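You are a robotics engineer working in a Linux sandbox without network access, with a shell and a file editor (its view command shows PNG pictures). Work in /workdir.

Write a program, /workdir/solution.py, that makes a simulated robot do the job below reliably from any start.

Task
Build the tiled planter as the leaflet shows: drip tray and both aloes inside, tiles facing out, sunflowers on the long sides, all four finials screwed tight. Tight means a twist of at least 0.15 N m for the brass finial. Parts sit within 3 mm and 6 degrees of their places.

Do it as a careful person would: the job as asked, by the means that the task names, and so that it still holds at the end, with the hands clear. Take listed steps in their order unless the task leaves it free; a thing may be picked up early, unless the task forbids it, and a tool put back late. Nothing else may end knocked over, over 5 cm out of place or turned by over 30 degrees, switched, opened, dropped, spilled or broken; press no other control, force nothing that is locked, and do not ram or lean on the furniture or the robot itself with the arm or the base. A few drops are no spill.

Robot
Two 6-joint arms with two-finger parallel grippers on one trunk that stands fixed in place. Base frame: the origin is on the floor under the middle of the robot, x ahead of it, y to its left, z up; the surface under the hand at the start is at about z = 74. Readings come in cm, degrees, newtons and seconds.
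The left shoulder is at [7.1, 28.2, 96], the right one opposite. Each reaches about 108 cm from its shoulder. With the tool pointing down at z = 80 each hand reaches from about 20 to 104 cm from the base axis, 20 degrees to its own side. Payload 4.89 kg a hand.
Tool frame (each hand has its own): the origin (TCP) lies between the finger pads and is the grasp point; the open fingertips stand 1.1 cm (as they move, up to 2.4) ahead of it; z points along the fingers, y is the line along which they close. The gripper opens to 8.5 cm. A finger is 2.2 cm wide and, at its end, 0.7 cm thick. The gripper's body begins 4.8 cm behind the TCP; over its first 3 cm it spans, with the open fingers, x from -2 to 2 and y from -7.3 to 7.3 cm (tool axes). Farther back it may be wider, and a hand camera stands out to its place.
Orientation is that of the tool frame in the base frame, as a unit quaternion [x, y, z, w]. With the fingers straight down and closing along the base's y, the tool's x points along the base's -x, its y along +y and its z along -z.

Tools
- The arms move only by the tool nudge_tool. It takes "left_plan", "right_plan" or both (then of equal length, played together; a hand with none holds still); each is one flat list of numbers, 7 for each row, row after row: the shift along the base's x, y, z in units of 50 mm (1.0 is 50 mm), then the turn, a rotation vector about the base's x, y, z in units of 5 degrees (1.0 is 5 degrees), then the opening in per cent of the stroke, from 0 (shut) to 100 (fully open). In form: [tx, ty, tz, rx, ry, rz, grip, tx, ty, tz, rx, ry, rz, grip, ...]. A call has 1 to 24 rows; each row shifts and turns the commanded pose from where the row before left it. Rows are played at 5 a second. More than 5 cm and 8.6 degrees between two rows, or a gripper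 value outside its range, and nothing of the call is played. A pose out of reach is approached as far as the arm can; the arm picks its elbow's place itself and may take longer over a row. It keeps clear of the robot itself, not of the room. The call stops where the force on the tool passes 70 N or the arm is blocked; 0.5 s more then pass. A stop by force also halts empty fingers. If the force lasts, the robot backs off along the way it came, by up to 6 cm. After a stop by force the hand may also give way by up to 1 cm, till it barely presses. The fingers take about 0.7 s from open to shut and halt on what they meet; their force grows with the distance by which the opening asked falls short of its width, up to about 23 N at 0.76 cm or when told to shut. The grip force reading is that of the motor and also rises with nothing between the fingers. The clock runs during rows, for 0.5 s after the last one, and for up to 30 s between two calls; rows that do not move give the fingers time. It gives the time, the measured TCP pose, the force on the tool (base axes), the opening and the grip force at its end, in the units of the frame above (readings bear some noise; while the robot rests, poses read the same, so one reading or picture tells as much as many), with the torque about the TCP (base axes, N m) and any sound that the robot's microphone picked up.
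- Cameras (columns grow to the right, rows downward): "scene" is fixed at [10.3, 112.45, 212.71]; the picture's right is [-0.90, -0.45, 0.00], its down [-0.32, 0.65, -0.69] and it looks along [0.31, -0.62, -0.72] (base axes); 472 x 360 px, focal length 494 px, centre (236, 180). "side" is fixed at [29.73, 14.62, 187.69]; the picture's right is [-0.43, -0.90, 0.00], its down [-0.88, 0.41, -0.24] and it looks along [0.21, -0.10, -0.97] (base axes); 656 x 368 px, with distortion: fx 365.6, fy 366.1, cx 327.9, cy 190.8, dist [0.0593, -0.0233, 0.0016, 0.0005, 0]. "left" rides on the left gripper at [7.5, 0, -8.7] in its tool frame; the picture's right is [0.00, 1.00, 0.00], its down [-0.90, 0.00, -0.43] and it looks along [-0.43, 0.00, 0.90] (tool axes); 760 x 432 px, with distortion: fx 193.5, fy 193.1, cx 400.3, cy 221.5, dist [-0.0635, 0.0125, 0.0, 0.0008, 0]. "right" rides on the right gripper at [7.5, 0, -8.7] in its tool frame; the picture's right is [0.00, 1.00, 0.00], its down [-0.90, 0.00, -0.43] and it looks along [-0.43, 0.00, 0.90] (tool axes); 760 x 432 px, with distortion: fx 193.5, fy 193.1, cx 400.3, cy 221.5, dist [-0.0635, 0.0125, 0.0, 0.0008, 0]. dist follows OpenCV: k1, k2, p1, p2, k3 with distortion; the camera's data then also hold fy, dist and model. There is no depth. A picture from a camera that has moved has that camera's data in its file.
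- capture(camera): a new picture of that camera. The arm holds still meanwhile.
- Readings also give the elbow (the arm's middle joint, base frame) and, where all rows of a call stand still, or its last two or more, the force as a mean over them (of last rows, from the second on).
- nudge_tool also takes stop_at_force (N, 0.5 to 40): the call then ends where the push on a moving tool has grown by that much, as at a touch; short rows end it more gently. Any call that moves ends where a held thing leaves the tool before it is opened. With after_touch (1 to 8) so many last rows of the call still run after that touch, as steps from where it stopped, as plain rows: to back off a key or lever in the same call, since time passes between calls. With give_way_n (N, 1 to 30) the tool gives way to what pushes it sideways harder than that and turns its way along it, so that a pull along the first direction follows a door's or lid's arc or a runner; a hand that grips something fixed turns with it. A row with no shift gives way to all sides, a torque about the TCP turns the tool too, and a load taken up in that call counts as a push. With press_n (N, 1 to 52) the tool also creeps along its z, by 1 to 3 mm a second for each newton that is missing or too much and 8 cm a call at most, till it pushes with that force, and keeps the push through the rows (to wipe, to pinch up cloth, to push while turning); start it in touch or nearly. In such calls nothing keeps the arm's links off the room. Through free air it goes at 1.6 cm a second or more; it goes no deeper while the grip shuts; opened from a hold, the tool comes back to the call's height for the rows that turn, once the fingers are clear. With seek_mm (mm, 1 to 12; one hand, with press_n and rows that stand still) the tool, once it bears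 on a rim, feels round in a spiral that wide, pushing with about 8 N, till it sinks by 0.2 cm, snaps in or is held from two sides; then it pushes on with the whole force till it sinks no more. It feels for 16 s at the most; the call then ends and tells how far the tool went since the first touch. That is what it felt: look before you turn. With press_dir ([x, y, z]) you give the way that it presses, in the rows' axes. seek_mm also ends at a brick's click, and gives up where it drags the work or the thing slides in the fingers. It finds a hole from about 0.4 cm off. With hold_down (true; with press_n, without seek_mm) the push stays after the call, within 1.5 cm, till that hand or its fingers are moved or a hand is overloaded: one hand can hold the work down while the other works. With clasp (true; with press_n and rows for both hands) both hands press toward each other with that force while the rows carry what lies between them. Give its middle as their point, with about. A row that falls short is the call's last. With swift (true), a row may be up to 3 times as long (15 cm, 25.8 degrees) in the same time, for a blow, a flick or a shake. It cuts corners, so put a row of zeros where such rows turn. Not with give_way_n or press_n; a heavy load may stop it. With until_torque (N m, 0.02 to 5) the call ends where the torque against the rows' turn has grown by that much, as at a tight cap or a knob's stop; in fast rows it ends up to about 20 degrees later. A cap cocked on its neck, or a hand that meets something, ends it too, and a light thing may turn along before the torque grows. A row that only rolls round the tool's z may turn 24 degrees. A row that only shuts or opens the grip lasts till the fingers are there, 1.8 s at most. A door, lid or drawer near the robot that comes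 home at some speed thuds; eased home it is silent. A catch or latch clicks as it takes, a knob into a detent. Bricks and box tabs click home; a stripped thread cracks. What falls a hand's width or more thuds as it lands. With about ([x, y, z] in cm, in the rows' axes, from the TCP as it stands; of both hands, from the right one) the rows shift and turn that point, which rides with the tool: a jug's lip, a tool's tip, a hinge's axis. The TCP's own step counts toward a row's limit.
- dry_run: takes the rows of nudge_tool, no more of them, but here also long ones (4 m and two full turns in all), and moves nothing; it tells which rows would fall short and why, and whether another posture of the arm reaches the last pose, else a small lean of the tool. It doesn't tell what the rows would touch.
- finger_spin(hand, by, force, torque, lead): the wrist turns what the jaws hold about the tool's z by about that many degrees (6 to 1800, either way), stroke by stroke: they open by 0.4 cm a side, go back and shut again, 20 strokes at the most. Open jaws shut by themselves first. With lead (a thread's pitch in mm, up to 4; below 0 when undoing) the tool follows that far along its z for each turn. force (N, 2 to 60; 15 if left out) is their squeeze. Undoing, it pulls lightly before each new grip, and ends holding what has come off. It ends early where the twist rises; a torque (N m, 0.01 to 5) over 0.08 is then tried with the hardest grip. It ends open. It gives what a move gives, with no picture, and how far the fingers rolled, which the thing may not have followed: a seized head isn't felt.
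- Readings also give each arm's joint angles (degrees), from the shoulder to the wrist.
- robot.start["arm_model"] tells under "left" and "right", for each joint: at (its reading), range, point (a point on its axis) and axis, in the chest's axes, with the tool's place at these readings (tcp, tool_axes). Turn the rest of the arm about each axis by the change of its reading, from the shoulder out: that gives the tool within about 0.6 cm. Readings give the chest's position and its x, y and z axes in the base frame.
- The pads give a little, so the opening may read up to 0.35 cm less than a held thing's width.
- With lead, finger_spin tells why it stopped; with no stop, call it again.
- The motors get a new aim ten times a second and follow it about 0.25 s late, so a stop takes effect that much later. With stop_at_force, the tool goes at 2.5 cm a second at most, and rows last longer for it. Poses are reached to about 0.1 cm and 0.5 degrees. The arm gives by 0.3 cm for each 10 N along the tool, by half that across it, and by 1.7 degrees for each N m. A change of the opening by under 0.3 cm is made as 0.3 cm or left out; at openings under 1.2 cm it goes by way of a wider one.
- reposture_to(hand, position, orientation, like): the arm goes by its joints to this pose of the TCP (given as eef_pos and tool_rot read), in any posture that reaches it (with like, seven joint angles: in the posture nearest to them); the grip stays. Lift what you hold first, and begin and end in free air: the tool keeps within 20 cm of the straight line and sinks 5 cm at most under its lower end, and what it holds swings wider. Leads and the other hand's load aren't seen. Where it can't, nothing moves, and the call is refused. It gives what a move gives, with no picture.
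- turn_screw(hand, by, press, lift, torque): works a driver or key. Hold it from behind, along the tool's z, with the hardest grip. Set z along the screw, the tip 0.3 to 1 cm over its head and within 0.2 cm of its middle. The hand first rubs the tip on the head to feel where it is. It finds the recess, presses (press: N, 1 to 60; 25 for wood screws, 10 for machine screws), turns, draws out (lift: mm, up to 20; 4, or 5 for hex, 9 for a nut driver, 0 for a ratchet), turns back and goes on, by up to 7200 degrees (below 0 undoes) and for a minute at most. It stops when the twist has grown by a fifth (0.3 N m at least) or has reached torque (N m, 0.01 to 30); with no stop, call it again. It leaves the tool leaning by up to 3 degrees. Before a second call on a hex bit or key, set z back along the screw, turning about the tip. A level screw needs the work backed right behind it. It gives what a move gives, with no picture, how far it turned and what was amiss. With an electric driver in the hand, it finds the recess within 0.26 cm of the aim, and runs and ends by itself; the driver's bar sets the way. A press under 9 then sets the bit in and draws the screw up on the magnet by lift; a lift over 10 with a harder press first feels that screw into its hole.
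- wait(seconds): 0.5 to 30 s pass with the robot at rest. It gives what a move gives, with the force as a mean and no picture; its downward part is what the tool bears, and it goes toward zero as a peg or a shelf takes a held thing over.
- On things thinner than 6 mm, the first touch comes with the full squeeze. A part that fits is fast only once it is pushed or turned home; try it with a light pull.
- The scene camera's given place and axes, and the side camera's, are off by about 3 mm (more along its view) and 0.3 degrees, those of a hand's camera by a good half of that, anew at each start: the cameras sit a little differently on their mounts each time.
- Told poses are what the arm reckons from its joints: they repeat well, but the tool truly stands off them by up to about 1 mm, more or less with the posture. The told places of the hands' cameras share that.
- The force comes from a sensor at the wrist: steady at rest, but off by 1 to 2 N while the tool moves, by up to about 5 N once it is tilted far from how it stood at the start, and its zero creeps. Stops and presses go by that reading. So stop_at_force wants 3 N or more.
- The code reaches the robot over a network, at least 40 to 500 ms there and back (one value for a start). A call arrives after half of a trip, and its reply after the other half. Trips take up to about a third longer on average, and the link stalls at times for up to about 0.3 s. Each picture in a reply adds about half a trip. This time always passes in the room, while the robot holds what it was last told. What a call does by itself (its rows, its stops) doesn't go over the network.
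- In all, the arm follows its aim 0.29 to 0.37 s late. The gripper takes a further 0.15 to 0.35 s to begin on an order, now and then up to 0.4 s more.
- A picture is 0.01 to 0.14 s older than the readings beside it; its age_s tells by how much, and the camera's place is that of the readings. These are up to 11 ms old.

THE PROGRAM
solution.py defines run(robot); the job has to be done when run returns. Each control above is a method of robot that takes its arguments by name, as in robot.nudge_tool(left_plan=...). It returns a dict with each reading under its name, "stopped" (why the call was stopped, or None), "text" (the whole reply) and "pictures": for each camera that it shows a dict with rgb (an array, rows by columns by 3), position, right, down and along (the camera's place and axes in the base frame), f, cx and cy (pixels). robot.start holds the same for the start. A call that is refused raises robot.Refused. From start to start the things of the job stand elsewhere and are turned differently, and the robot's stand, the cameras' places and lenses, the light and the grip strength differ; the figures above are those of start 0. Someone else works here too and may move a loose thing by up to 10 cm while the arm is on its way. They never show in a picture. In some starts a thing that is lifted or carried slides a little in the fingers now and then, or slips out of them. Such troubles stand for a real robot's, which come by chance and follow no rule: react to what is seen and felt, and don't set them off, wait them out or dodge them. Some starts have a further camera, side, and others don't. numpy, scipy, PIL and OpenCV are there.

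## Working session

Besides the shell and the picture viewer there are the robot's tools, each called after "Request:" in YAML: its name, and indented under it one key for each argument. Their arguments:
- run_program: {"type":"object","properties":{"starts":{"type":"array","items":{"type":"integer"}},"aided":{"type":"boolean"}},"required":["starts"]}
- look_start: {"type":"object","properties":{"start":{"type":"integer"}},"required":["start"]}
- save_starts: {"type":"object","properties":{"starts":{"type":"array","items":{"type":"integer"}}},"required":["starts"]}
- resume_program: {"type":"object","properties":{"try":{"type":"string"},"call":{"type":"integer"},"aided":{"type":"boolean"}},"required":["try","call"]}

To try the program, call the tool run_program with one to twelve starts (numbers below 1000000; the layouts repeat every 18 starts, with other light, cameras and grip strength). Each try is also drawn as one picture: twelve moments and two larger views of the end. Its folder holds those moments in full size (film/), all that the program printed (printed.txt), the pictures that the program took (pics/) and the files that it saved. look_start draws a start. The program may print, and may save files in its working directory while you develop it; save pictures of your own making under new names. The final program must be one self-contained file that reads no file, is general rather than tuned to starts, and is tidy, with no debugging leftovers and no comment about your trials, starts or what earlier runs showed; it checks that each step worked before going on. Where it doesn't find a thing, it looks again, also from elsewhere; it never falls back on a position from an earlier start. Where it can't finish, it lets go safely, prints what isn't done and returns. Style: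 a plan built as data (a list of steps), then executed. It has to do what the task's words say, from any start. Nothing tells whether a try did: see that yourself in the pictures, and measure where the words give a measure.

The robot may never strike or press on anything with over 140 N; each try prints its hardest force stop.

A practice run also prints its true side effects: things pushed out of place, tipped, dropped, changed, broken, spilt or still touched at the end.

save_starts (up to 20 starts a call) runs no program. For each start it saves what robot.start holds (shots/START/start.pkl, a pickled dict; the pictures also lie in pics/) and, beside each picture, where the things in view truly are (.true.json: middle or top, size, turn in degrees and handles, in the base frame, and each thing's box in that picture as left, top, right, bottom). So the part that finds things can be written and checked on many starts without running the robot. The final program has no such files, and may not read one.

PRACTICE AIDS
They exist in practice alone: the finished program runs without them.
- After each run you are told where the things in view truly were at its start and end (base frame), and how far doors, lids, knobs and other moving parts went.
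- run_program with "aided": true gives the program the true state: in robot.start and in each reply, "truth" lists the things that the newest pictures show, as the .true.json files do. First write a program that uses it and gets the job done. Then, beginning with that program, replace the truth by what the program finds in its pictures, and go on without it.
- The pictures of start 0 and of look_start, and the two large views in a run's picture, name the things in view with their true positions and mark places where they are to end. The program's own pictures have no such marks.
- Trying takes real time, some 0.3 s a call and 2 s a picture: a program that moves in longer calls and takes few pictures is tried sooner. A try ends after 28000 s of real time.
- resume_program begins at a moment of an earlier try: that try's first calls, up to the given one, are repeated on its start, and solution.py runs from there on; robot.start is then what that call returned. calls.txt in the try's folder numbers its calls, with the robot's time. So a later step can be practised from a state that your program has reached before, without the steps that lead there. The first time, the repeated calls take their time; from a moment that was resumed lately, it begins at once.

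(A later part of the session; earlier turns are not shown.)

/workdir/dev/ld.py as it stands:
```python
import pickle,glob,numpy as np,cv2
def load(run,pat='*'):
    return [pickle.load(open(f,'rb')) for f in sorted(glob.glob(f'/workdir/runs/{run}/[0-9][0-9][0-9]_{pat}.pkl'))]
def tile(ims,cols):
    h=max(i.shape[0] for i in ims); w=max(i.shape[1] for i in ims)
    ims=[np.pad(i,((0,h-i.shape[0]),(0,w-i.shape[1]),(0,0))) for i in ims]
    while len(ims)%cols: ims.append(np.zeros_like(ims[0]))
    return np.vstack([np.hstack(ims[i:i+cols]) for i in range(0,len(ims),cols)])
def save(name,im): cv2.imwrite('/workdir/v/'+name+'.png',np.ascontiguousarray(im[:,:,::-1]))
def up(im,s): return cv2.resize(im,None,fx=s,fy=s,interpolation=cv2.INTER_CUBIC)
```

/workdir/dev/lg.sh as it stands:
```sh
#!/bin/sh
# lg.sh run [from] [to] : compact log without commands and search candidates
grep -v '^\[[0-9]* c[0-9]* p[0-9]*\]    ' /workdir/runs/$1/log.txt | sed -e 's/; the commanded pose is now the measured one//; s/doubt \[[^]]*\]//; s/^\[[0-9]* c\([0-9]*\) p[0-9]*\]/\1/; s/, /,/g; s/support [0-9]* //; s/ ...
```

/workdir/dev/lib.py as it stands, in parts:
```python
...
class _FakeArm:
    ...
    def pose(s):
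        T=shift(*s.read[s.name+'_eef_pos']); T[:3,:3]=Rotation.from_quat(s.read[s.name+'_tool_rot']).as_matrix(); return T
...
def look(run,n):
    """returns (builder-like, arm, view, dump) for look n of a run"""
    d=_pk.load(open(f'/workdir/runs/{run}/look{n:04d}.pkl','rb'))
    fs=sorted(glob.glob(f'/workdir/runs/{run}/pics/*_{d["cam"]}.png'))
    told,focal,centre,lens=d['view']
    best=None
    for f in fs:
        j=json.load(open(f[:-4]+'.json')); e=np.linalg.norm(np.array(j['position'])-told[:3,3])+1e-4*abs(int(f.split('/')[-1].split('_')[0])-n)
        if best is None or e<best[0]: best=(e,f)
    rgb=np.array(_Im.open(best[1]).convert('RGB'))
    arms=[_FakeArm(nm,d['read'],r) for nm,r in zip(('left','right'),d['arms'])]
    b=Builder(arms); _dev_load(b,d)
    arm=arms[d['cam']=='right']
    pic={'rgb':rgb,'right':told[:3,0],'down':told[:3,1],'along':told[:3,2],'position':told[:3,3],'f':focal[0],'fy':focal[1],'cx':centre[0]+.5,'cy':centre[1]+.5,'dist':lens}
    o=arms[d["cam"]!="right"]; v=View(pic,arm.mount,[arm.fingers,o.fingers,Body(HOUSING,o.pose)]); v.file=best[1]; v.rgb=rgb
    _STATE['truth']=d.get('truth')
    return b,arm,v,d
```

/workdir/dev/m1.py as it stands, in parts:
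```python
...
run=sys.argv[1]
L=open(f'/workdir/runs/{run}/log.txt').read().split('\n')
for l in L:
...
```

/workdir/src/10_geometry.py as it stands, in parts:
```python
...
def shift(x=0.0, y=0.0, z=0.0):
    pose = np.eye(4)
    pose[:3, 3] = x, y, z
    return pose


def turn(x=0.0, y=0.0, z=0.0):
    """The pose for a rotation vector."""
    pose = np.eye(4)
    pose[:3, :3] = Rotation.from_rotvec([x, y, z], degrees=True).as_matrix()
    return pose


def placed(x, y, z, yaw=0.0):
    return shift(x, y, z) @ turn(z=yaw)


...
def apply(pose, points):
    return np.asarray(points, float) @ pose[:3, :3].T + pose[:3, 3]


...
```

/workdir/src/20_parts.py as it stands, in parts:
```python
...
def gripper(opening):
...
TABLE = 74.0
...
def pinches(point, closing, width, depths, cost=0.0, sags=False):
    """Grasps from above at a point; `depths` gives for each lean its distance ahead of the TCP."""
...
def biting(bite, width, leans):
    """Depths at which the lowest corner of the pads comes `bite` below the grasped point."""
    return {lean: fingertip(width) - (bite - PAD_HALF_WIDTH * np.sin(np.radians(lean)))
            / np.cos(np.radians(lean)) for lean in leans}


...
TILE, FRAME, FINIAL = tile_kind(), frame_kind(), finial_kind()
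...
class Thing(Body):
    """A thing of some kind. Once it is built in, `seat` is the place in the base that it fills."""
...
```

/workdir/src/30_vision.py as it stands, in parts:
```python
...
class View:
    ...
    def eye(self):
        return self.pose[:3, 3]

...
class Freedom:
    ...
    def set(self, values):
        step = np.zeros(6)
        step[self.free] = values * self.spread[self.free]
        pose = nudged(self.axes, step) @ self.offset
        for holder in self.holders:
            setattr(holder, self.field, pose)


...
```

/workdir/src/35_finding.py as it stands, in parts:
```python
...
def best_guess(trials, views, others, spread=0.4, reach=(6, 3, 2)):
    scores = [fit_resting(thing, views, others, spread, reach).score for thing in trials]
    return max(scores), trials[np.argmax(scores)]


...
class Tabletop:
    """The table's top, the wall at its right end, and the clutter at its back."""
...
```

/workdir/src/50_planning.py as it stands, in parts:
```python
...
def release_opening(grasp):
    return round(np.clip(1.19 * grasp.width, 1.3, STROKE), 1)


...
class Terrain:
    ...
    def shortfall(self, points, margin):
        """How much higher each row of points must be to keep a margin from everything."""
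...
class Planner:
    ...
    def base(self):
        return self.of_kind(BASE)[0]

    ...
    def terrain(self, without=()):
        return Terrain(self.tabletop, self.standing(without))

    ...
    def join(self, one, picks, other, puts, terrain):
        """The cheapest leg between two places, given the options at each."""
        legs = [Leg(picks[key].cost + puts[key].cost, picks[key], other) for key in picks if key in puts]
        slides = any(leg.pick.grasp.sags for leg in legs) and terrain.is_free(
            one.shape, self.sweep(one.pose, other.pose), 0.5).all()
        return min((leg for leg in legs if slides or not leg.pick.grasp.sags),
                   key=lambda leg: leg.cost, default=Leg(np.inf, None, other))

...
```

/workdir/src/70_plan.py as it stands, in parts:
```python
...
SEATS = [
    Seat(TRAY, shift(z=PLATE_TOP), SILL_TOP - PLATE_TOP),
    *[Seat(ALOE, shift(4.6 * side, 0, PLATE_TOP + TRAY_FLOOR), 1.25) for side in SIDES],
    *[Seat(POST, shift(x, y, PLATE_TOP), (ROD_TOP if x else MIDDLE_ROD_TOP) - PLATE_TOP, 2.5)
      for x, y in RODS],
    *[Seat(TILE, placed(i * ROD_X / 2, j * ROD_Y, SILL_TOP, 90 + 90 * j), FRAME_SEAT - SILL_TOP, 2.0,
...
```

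View /workdir/v/fin.png

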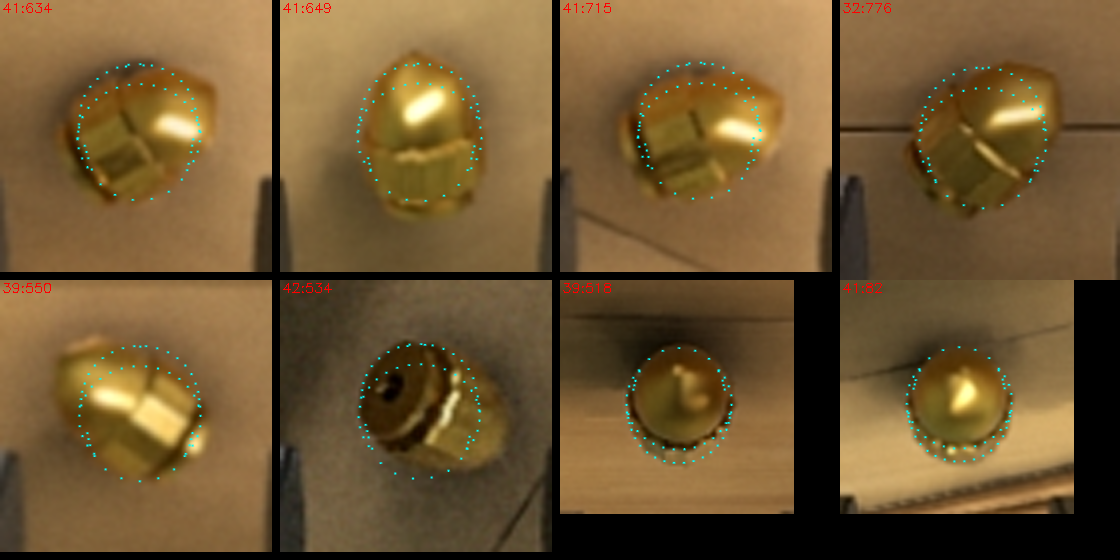

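```bash
cd /workdir/dev && cat > t5.py <<'EOF'
from lib import *
import re,os
def lying(t):
    R=turn(y=90+t); p=shift(z=0)@R@shift(z=-1.4); p[2,3]-=apply(p,FINIAL.shape.corners)[:,2].min(); return p
for run in sys.argv[1:]:
    L=open(f'/workdir/runs/{run}/log.txt').read()
    ns=sorted(int(f[4:8]) for f in os.listdir(f'/workdir/runs/{run}') if f.startswith('look'))
    for m in re.finditer(r'c(\d+) p\d+\] found finial at (\[.*?\])(\[.*?\])',L):
        n=int(m.group(1)); at=eval(m.group(2)); k=ns.index(n)
        ls=[look(run,j) for j in ns[k-2:k+1]]; vs=[l[2] for l in ls]; b=ls[-1][0]
        c=apply(shift(*at)@turn(*eval(m.group(3))),[0,0,1.4]); others=[t for t in b.things if not t.lost]; out=[]
        for name,P,N in [('up',np.eye(4),1)]+[(t,lying(t),12) for t in(0,10,20,30,40)]:
            tr=[Thing(FINIAL,placed(c[0],c[1],TABLE,360*j/N)@P) for j in range(N)]
            s,t=best_guess(tr,vs,others); out.append('%s %.2f'%(name,s))
        print(run[-2:],n,'up' if at[2]<74.1 else 'ly',' | '.join(out),flush=True)
EOF
export OMP_NUM_THREADS=1 OPENBLAS_NUM_THREADS=1; python3 t5.py 016_start32 016_start35 016_start37 016_start38 016_start39 016_start40 016_start41 016_start42
```

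```text
32 774 up up 0.68 | 0 0.72 | 10 0.68 | 20 0.62 | 30 0.58 | 40 0.55
32 825 up up 0.69 | 0 0.71 | 10 0.68 | 20 0.62 | 30 0.57 | 40 0.54
35 653 ly up 0.66 | 0 0.77 | 10 0.67 | 20 0.65 | 30 0.61 | 40 0.58
37 73 up up 0.57 | 0 0.60 | 10 0.55 | 20 0.54 | 30 0.50 | 40 0.48
38 626 ly up 0.56 | 0 0.70 | 10 0.63 | 20 0.60 | 30 0.58 | 40 0.58
39 501 ly up 0.55 | 0 0.71 | 10 0.63 | 20 0.61 | 30 0.59 | 40 0.57
39 532 ly up 0.54 | 0 0.70 | 10 0.65 | 20 0.62 | 30 0.54 | 40 0.56
39 548 up up 0.64 | 0 0.63 | 10 0.57 | 20 0.56 | 30 0.53 | 40 0.53
40 692 up up 0.57 | 0 0.58 | 10 0.50 | 20 0.50 | 30 0.51 | 40 0.50
41 79 ly up 0.59 | 0 0.70 | 10 0.64 | 20 0.60 | 30 0.56 | 40 0.53
41 99 up up 0.70 | 0 0.70 | 10 0.63 | 20 0.62 | 30 0.56 | 40 0.53
41 681 up up 0.66 | 0 0.70 | 10 0.65 | 20 0.60 | 30 0.56 | 40 0.52
41 712 up up 0.66 | 0 0.70 | 10 0.65 | 20 0.60 | 30 0.54 | 40 0.51
42 69 up up 0.67 | 0 0.64 | 10 0.66 | 20 0.69 | 30 0.67 | 40 0.62
42 563 up up 0.56 | 0 0.66 | 10 0.64 | 20 0.57 | 30 0.55 | 40 0.55
42 593 up up 0.63 | 0 0.68 | 10 0.66 | 20 0.63 | 30 0.62 | 40 0.56
42 630 ly up 0.52 | 0 0.67 | 10 0.67 | 20 0.62 | 30 0.54 | 40 0.52
```

```bash
cd /workdir/dev && cat > t6.py <<'EOF'
from lib import *
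import re,os
def lying(t):
    R=turn(y=90+t); p=shift(z=0)@R@shift(z=-1.4); p[2,3]-=apply(p,FINIAL.shape.corners)[:,2].min(); return p
for run in sys.argv[1:]:
    L=open(f'/workdir/runs/{run}/log.txt').read(); seen=set(); row=[]
    for m in re.finditer(r'c(\d+) p\d+\]   refit finial (\[.*?\])(\[.*?\])',L):
        n=int(m.group(1)); at=eval(m.group(2))
        if n in seen or n<50 or at[2]>74.1: continue
        seen.add(n); b,arm,v,d=look(run,n)
        c=apply(shift(*at)@turn(*eval(m.group(3))),[0,0,1.4]); me=min(b.things,key=lambda t:np.linalg.norm(t.middle-c)); others=[t for t in b.things if t is not me]; out=[]
        for name,P,N in [('up',np.eye(4),1)]+[(t,lying(t),12) for t in(0,20)]:
            tr=[Thing(FINIAL,placed(c[0],c[1],TABLE,360*j/N)@P) for j in range(N)]
            s,t=best_guess(tr,[v],others,0.3,(10,4,2)); out.append('%d'%(100*s))
        row.append('%d:'%n+'/'.join(out))
    print(run[-2:],' '.join(row),flush=True)
EOF
export OMP_NUM_THREADS=1 OPENBLAS_NUM_THREADS=1; python3 t6.py 016_start32 016_start34 016_start35 016_start38 016_start39 016_start40 016_start41 016_start42
```

```text
32 694:62/47/49 729:72/47/44 776:45/73/56 785:49/73/57 787:42/72/55 796:49/71/57 827:42/72/54 829:44/68/58
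34 581:75/48/46 633:75/44/46 668:74/47/45 709:62/49/49
35 510:70/47/48 512:69/48/45 550:61/42/43 552:61/45/44 607:76/48/46 609:66/45/45 671:69/49/44 673:67/45/44
38 540:63/45/45 578:76/45/47 644:67/47/46 686:77/46/47
39 550:51/68/64 559:32/38/35 561:48/63/58 572:58/71/56 574:59/69/57
40 694:55/64/54 696:59/67/49
41 634:53/68/62 641:59/66/57 649:53/69/57 651:49/74/57 683:56/73/52 685:58/73/54 715:44/70/56
42 72:54/54/67 508:63/46/44 528:46/53/67 530:46/46/43 532:54/49/68 534:45/48/68 540:45/49/62 542:44/50/71 544:36/44/46 546:48/50/70 548:41/47/45 550:44/46/48 566:61/72/53 596:44/71/50 598:40/70/51 600:47/72/49
```

```bash
cd /workdir/dev; for s in 36 37; do W=150 ./lg.sh 016_start$s 1 5000 | awk '/== 21/{p=1} p' | grep -v '  hold' | sed 's/ err .*//; s/moved.*score//; s/TRUTH//' | awk '!/  base/ || n++<7' | head -19; done; for s in 32 34 35 38 39 40 41 42; do ./lg.sh 016_start$s 1 5000 | awk '/== 21/{p=1} p' | grep '  base' | sed 's/.*score \([0-9.]*\).*/\1/' | paste -sd' '; done
```

```text
481 == 21 fit frame 1 of 1 t1004.9 cpu 67 mem 164
481 take frame [78.38,-43.25,74.0][0,0,107.6] right lean 0 cost 11.4 to [68.7,-2.95,84.03][0,0,89.9]
485   refit frame [78.32,-43.22,74.0][0,0,107.7]  0.55 
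485   refit frame [78.32,-43.22,74.0][0,0,107.7]  0.55 
490   grasp opening 2.21 of 2.2
493   base [68.7,-2.74,74.0][0,0,90.2]  0.64  d[0.1,0.16,0.05] yaw 0 tilt 0/0
498   insert frame left -0.08 lateral [ 0.01 -0.02] F [ 1.4  0.8 -0.1] 
502   base [68.7,-2.74,74.0][0,0,90.2]  0.42  d[0.1,0.16,0.05] yaw 0 tilt 0/0
502   base [68.7,-2.74,74.0][0,0,90.2]  0.42  d[0.1,0.16,0.05] yaw 0 tilt 0/0
504   base [68.7,-2.74,74.0][0,0,90.2]  0.44  d[0.1,0.16,0.05] yaw 0 tilt 0/0
504   base [68.73,-2.78,74.0][0,0,90.2]  0.44  d[0.13,0.12,0.05] yaw 0 tilt 0/0
504   misfit frame [0.07,0.06,1.3][0,-0.1,0.4] score [0.34,0.7,0.7,0.7] 
506   base [68.73,-2.78,74.0][0,0,90.2]  0.42  d[0.13,0.12,0.05] yaw 0 tilt 0/0
506   base [68.73,-2.78,74.0][0,0,90.1]  0.43  d[0.13,0.12,0.05] yaw 0 tilt 0/0
506   misfit frame [0.07,0.06,1.3][0.1,-0.1,0.4] score [0.33,0.7,0.7,0.7] 
508 SETBACK fit frame 1 of 1: the frame is not to be seen in its place 
543 SETBACK fit frame 1 of 1: the base was not found again 
578 SETBACK fit frame 1 of 1: the base was not found again 
613 SETBACK fit frame 1 of 1: the base was not found again 
456 == 21 fit frame 1 of 1 t1044.0 cpu 100 mem 165
456 take frame [87.34,-45.04,74.0][0,0,94.6] right lean 0 cost 10.5 to [75.54,-1.21,84.03][0,0,59.6]
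459   refit frame [87.36,-45.16,74.0][0,0,94.7]  0.41 
459   refit frame [87.36,-45.16,74.0][0,0,94.7]  0.41 
466 found frame at [87.31,-45.03,74.0][0,0,94.7] 
466 take frame [87.31,-45.03,74.0][0,0,94.7] right lean 0 cost 10.5 to [75.54,-1.21,84.03][0,0,59.6]
468   refit frame [87.32,-45.1,74.0][0,0,94.7]  0.45 
468   refit frame [87.32,-45.1,74.0][0,0,94.7]  0.46 
473   grasp opening 2.21 of 2.2
475 SETBACK fit frame 1 of 1: the frame slipped out of the fingers 
482 found frame at [85.66,-38.86,74.0][0,0,89.7] 
482 take frame [85.66,-38.86,74.0][0,0,89.7] right lean 0 cost 12.0 to [75.54,-1.21,84.03][0,0,59.6]
484   refit frame [85.66,-38.91,74.0][0,0,89.7]  0.46 
484   refit frame [85.66,-38.91,74.0][0,0,89.7]  0.46 
489   grasp opening 2.21 of 2.2
492   base [75.54,-1.21,74.0][0,0,59.6]  0.48  d[-0.16,0.09,0.05] yaw -0 tilt 0/0
492   base [75.54,-1.37,74.0][0,0,59.9]  0.48  d[-0.16,-0.07,0.05] yaw -0 tilt 0/0
495   insert frame left -0.12 lateral [0.01 0.02] F [-0.3  0.4 -0.6] 
499   base [75.54,-1.37,74.0][0,0,59.9]  0.33  d[-0.16,-0.07,0.05] yaw -0 tilt 0/0
0.60 0.65 0.65 0.71 0.57 0.60 0.72 0.70
0.66 0.69 0.66 0.64 0.63 0.61 0.65 0.71 0.59 0.56
0.71 0.60 0.68 0.60 0.60 0.72 0.64 0.60 0.60 0.66 0.64
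0.65 0.69 0.75 0.69 0.70 0.67 0.66 0.63 0.59 0.61
0.63 0.69 0.62
0.53 0.49 0.49 0.51 0.52
0.54 0.62 0.73 0.72
0.60 0.59 0.60 0.68 0.64 0.53
```

```bash
cd /workdir/dev && cat > t7.py <<'EOF'
from lib import *
b,arm,v,d=look('016_start36',493)
b.tabletop=Tabletop.__new__(Tabletop); b.tabletop.__dict__=pickle.load(open('/workdir/runs/016_start36/top.pkl','rb'))[0]
T=b.terrain(); seat=SEATS[15]; P=b.base.pose@seat.pose
for y in (0,0.7,1.4,2.0):
  for lean in (0,8,12,17,22,30):
    gs=pinches((0,y,0.6),X,2.2,biting(0.4 if lean else .3,2.2,(lean,))); out=set()
    for g in gs:
        pts=apply(P@g.pose,gripper(release_opening(g)).skin)[None]
        out.add('%+d:'%np.degrees(np.arcsin(-g.pose[1,2]))+'/'.join('%.1f'%T.shortfall(pts,m)[0] for m in(0.05,0.2,0.5)))
    print(y,sorted(out),end=' ')
  print()
EOF
export OMP_NUM_THREADS=1 OPENBLAS_NUM_THREADS=1; python3 t7.py | tr -d "'"; cd ..; grep -h '\] take frame' runs/016_start*/log.txt | sed 's/.*take frame//; s/to .*//' | tr -d ' ' | paste -sd' '; grep -h 'seek\|insert frame' runs/016_start35/log.txt | grep -v nudge | tail -6 | cut -c1-150; grep -h 'refit frame' runs/016_start*/log.txt | sed 's/.*score//' | paste -sd' '
```

```text
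0 [+0:1.3/1.8/2.6] 0 [+8:1.3/1.7/2.5, +8:1.3/1.7/2.6, -8:1.3/1.7/2.5, -8:1.3/1.7/2.6] 0 [+12:1.2/1.6/2.4, +12:1.3/1.7/2.5, -12:1.2/1.6/2.4, -12:1.3/1.7/2.5] 0 [+17:1.1/1.5/2.3, +17:1.2/1.6/2.5, -17:1.1/1.5/2.3, -17:1.2/1.6/2.5] 0 [+22:1.0/1.4/2.2, +22:1.2/1.6/2.4, -22:1.0/1.4/2.3, -22:1.2/1.6/2.4] 0 [+29:0.6/1.3/2.2, +29:0.9/1.3/2.2, -29:0.9/1.3/2.1, -29:1.1/1.5/2.3] 
0.7 [+0:1.3/1.8/2.6] 0.7 [+8:1.2/1.6/2.4, +8:1.3/1.7/2.5, -8:1.4/1.8/2.7] 0.7 [+12:1.1/1.5/2.3, +12:1.2/1.6/2.4, -12:1.5/1.8/2.7] 0.7 [+17:0.9/1.4/2.2, -17:1.5/1.9/2.7] 0.7 [+22:0.8/1.2/2.1, -22:1.3/1.8/2.6] 0.7 [+29:0.6/1.0/1.9, -29:1.3/1.8/2.7] 
1.4 [+0:1.3/1.8/2.6] 1.4 [+8:1.1/1.5/2.4, -8:1.5/1.9/2.7] 1.4 [+12:1.0/1.4/2.2, -12:1.5/1.9/2.7] 1.4 [+17:0.8/1.2/2.0, -17:1.5/1.9/2.7] 1.4 [+22:0.6/1.0/1.9, -22:1.5/1.9/2.8] 1.4 [+29:-2.5/0.5/1.4, -29:1.6/2.0/2.8] 
2.0 [+0:0.2/1.4/2.3] 2.0 [+8:-0.6/1.2/2.1, -8:0.3/1.5/2.4] 2.0 [+12:-1.1/-0.8/1.8, -12:0.7/1.6/2.5] 2.0 [+17:-1.9/-1.5/1.6, -17:0.8/1.7/2.6] 2.0 [+22:-2.6/-2.1/1.3, -22:1.2/1.8/2.7] 2.0 [+29:-2.4/-2.2/0.7, -29:1.6/2.0/2.8] 
[85.47,-51.22,74.0][0.0,0.0,20.1]rightlean0cost8.4 [75.14,-26.16,74.0][0.0,0.0,161.1]rightlean0cost8.7 [80.66,-39.07,74.0][0.0,0.0,89.7]rightlean22cost11.6 [66.06,-25.82,74.0][0.0,0.0,4.3]rightlean0cost10.9 [78.38,-43.25,74.0][0.0,0.0,107.6]rightlean0cost11.4 [87.34,-45.04,74.0][0.0,0.0,94.6]rightlean0cost10.5 [87.31,-45.03,74.0][0.0,0.0,94.7]rightlean0cost10.5 [85.66,-38.86,74.0][0.0,0.0,89.7]rightlean0cost12.0 [95.42,-34.28,74.0][0.0,0.0,158.9]rightlean12cost12.5 [98.35,-30.22,74.0][0.0,0.0,78.7]rightlean12cost9.7 [90.89,-43.31,74.0][0.0,0.0,40.8]rightlean0cost9.0 [76.41,-40.77,74.0][0.0,0.0,88.0]rightlean0cost7.4 [80.28,-24.59,74.0][0.0,0.0,88.3]rightlean0cost8.5
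[1101 c468 p100]   seek stopped in row 4 (right hand): it sank and bears again, or is held from two sides; the commanded pose is now the measured one 
[1104 c469 p100]   insert frame left 1.11 lateral [-0.06 -0.03] F [-0.4  0.  -0.1] 
[1162 c501 p106]   insert frame left 1.95 lateral [-0.03  0.  ] F [0.3 0.  0.1] 
[1175 c502 p106]   seek stopped in row 4 (right hand): it sank and bears again, or is held from two sides; the commanded pose is now the measured one 
[1178 c503 p106]   insert frame left -0.06 lateral [-0.09 -0.06] F [0.8 0.1 2.2] 
[1727 c565 p116]   seek None lateral [ 0.26 -0.55 -0.04]
 0.65   0.71   0.57   0.57   0.73   0.67   0.59   0.59   0.72   0.46   0.46   0.57   0.57   0.67   0.55   0.55   0.61   0.41   0.41   0.45   0.46   0.46   0.46   0.72   0.58   0.58   0.63   0.59   0.59   0.56   0.50   0.50   0.73   0.53   0.53   0.66   0.64 
```

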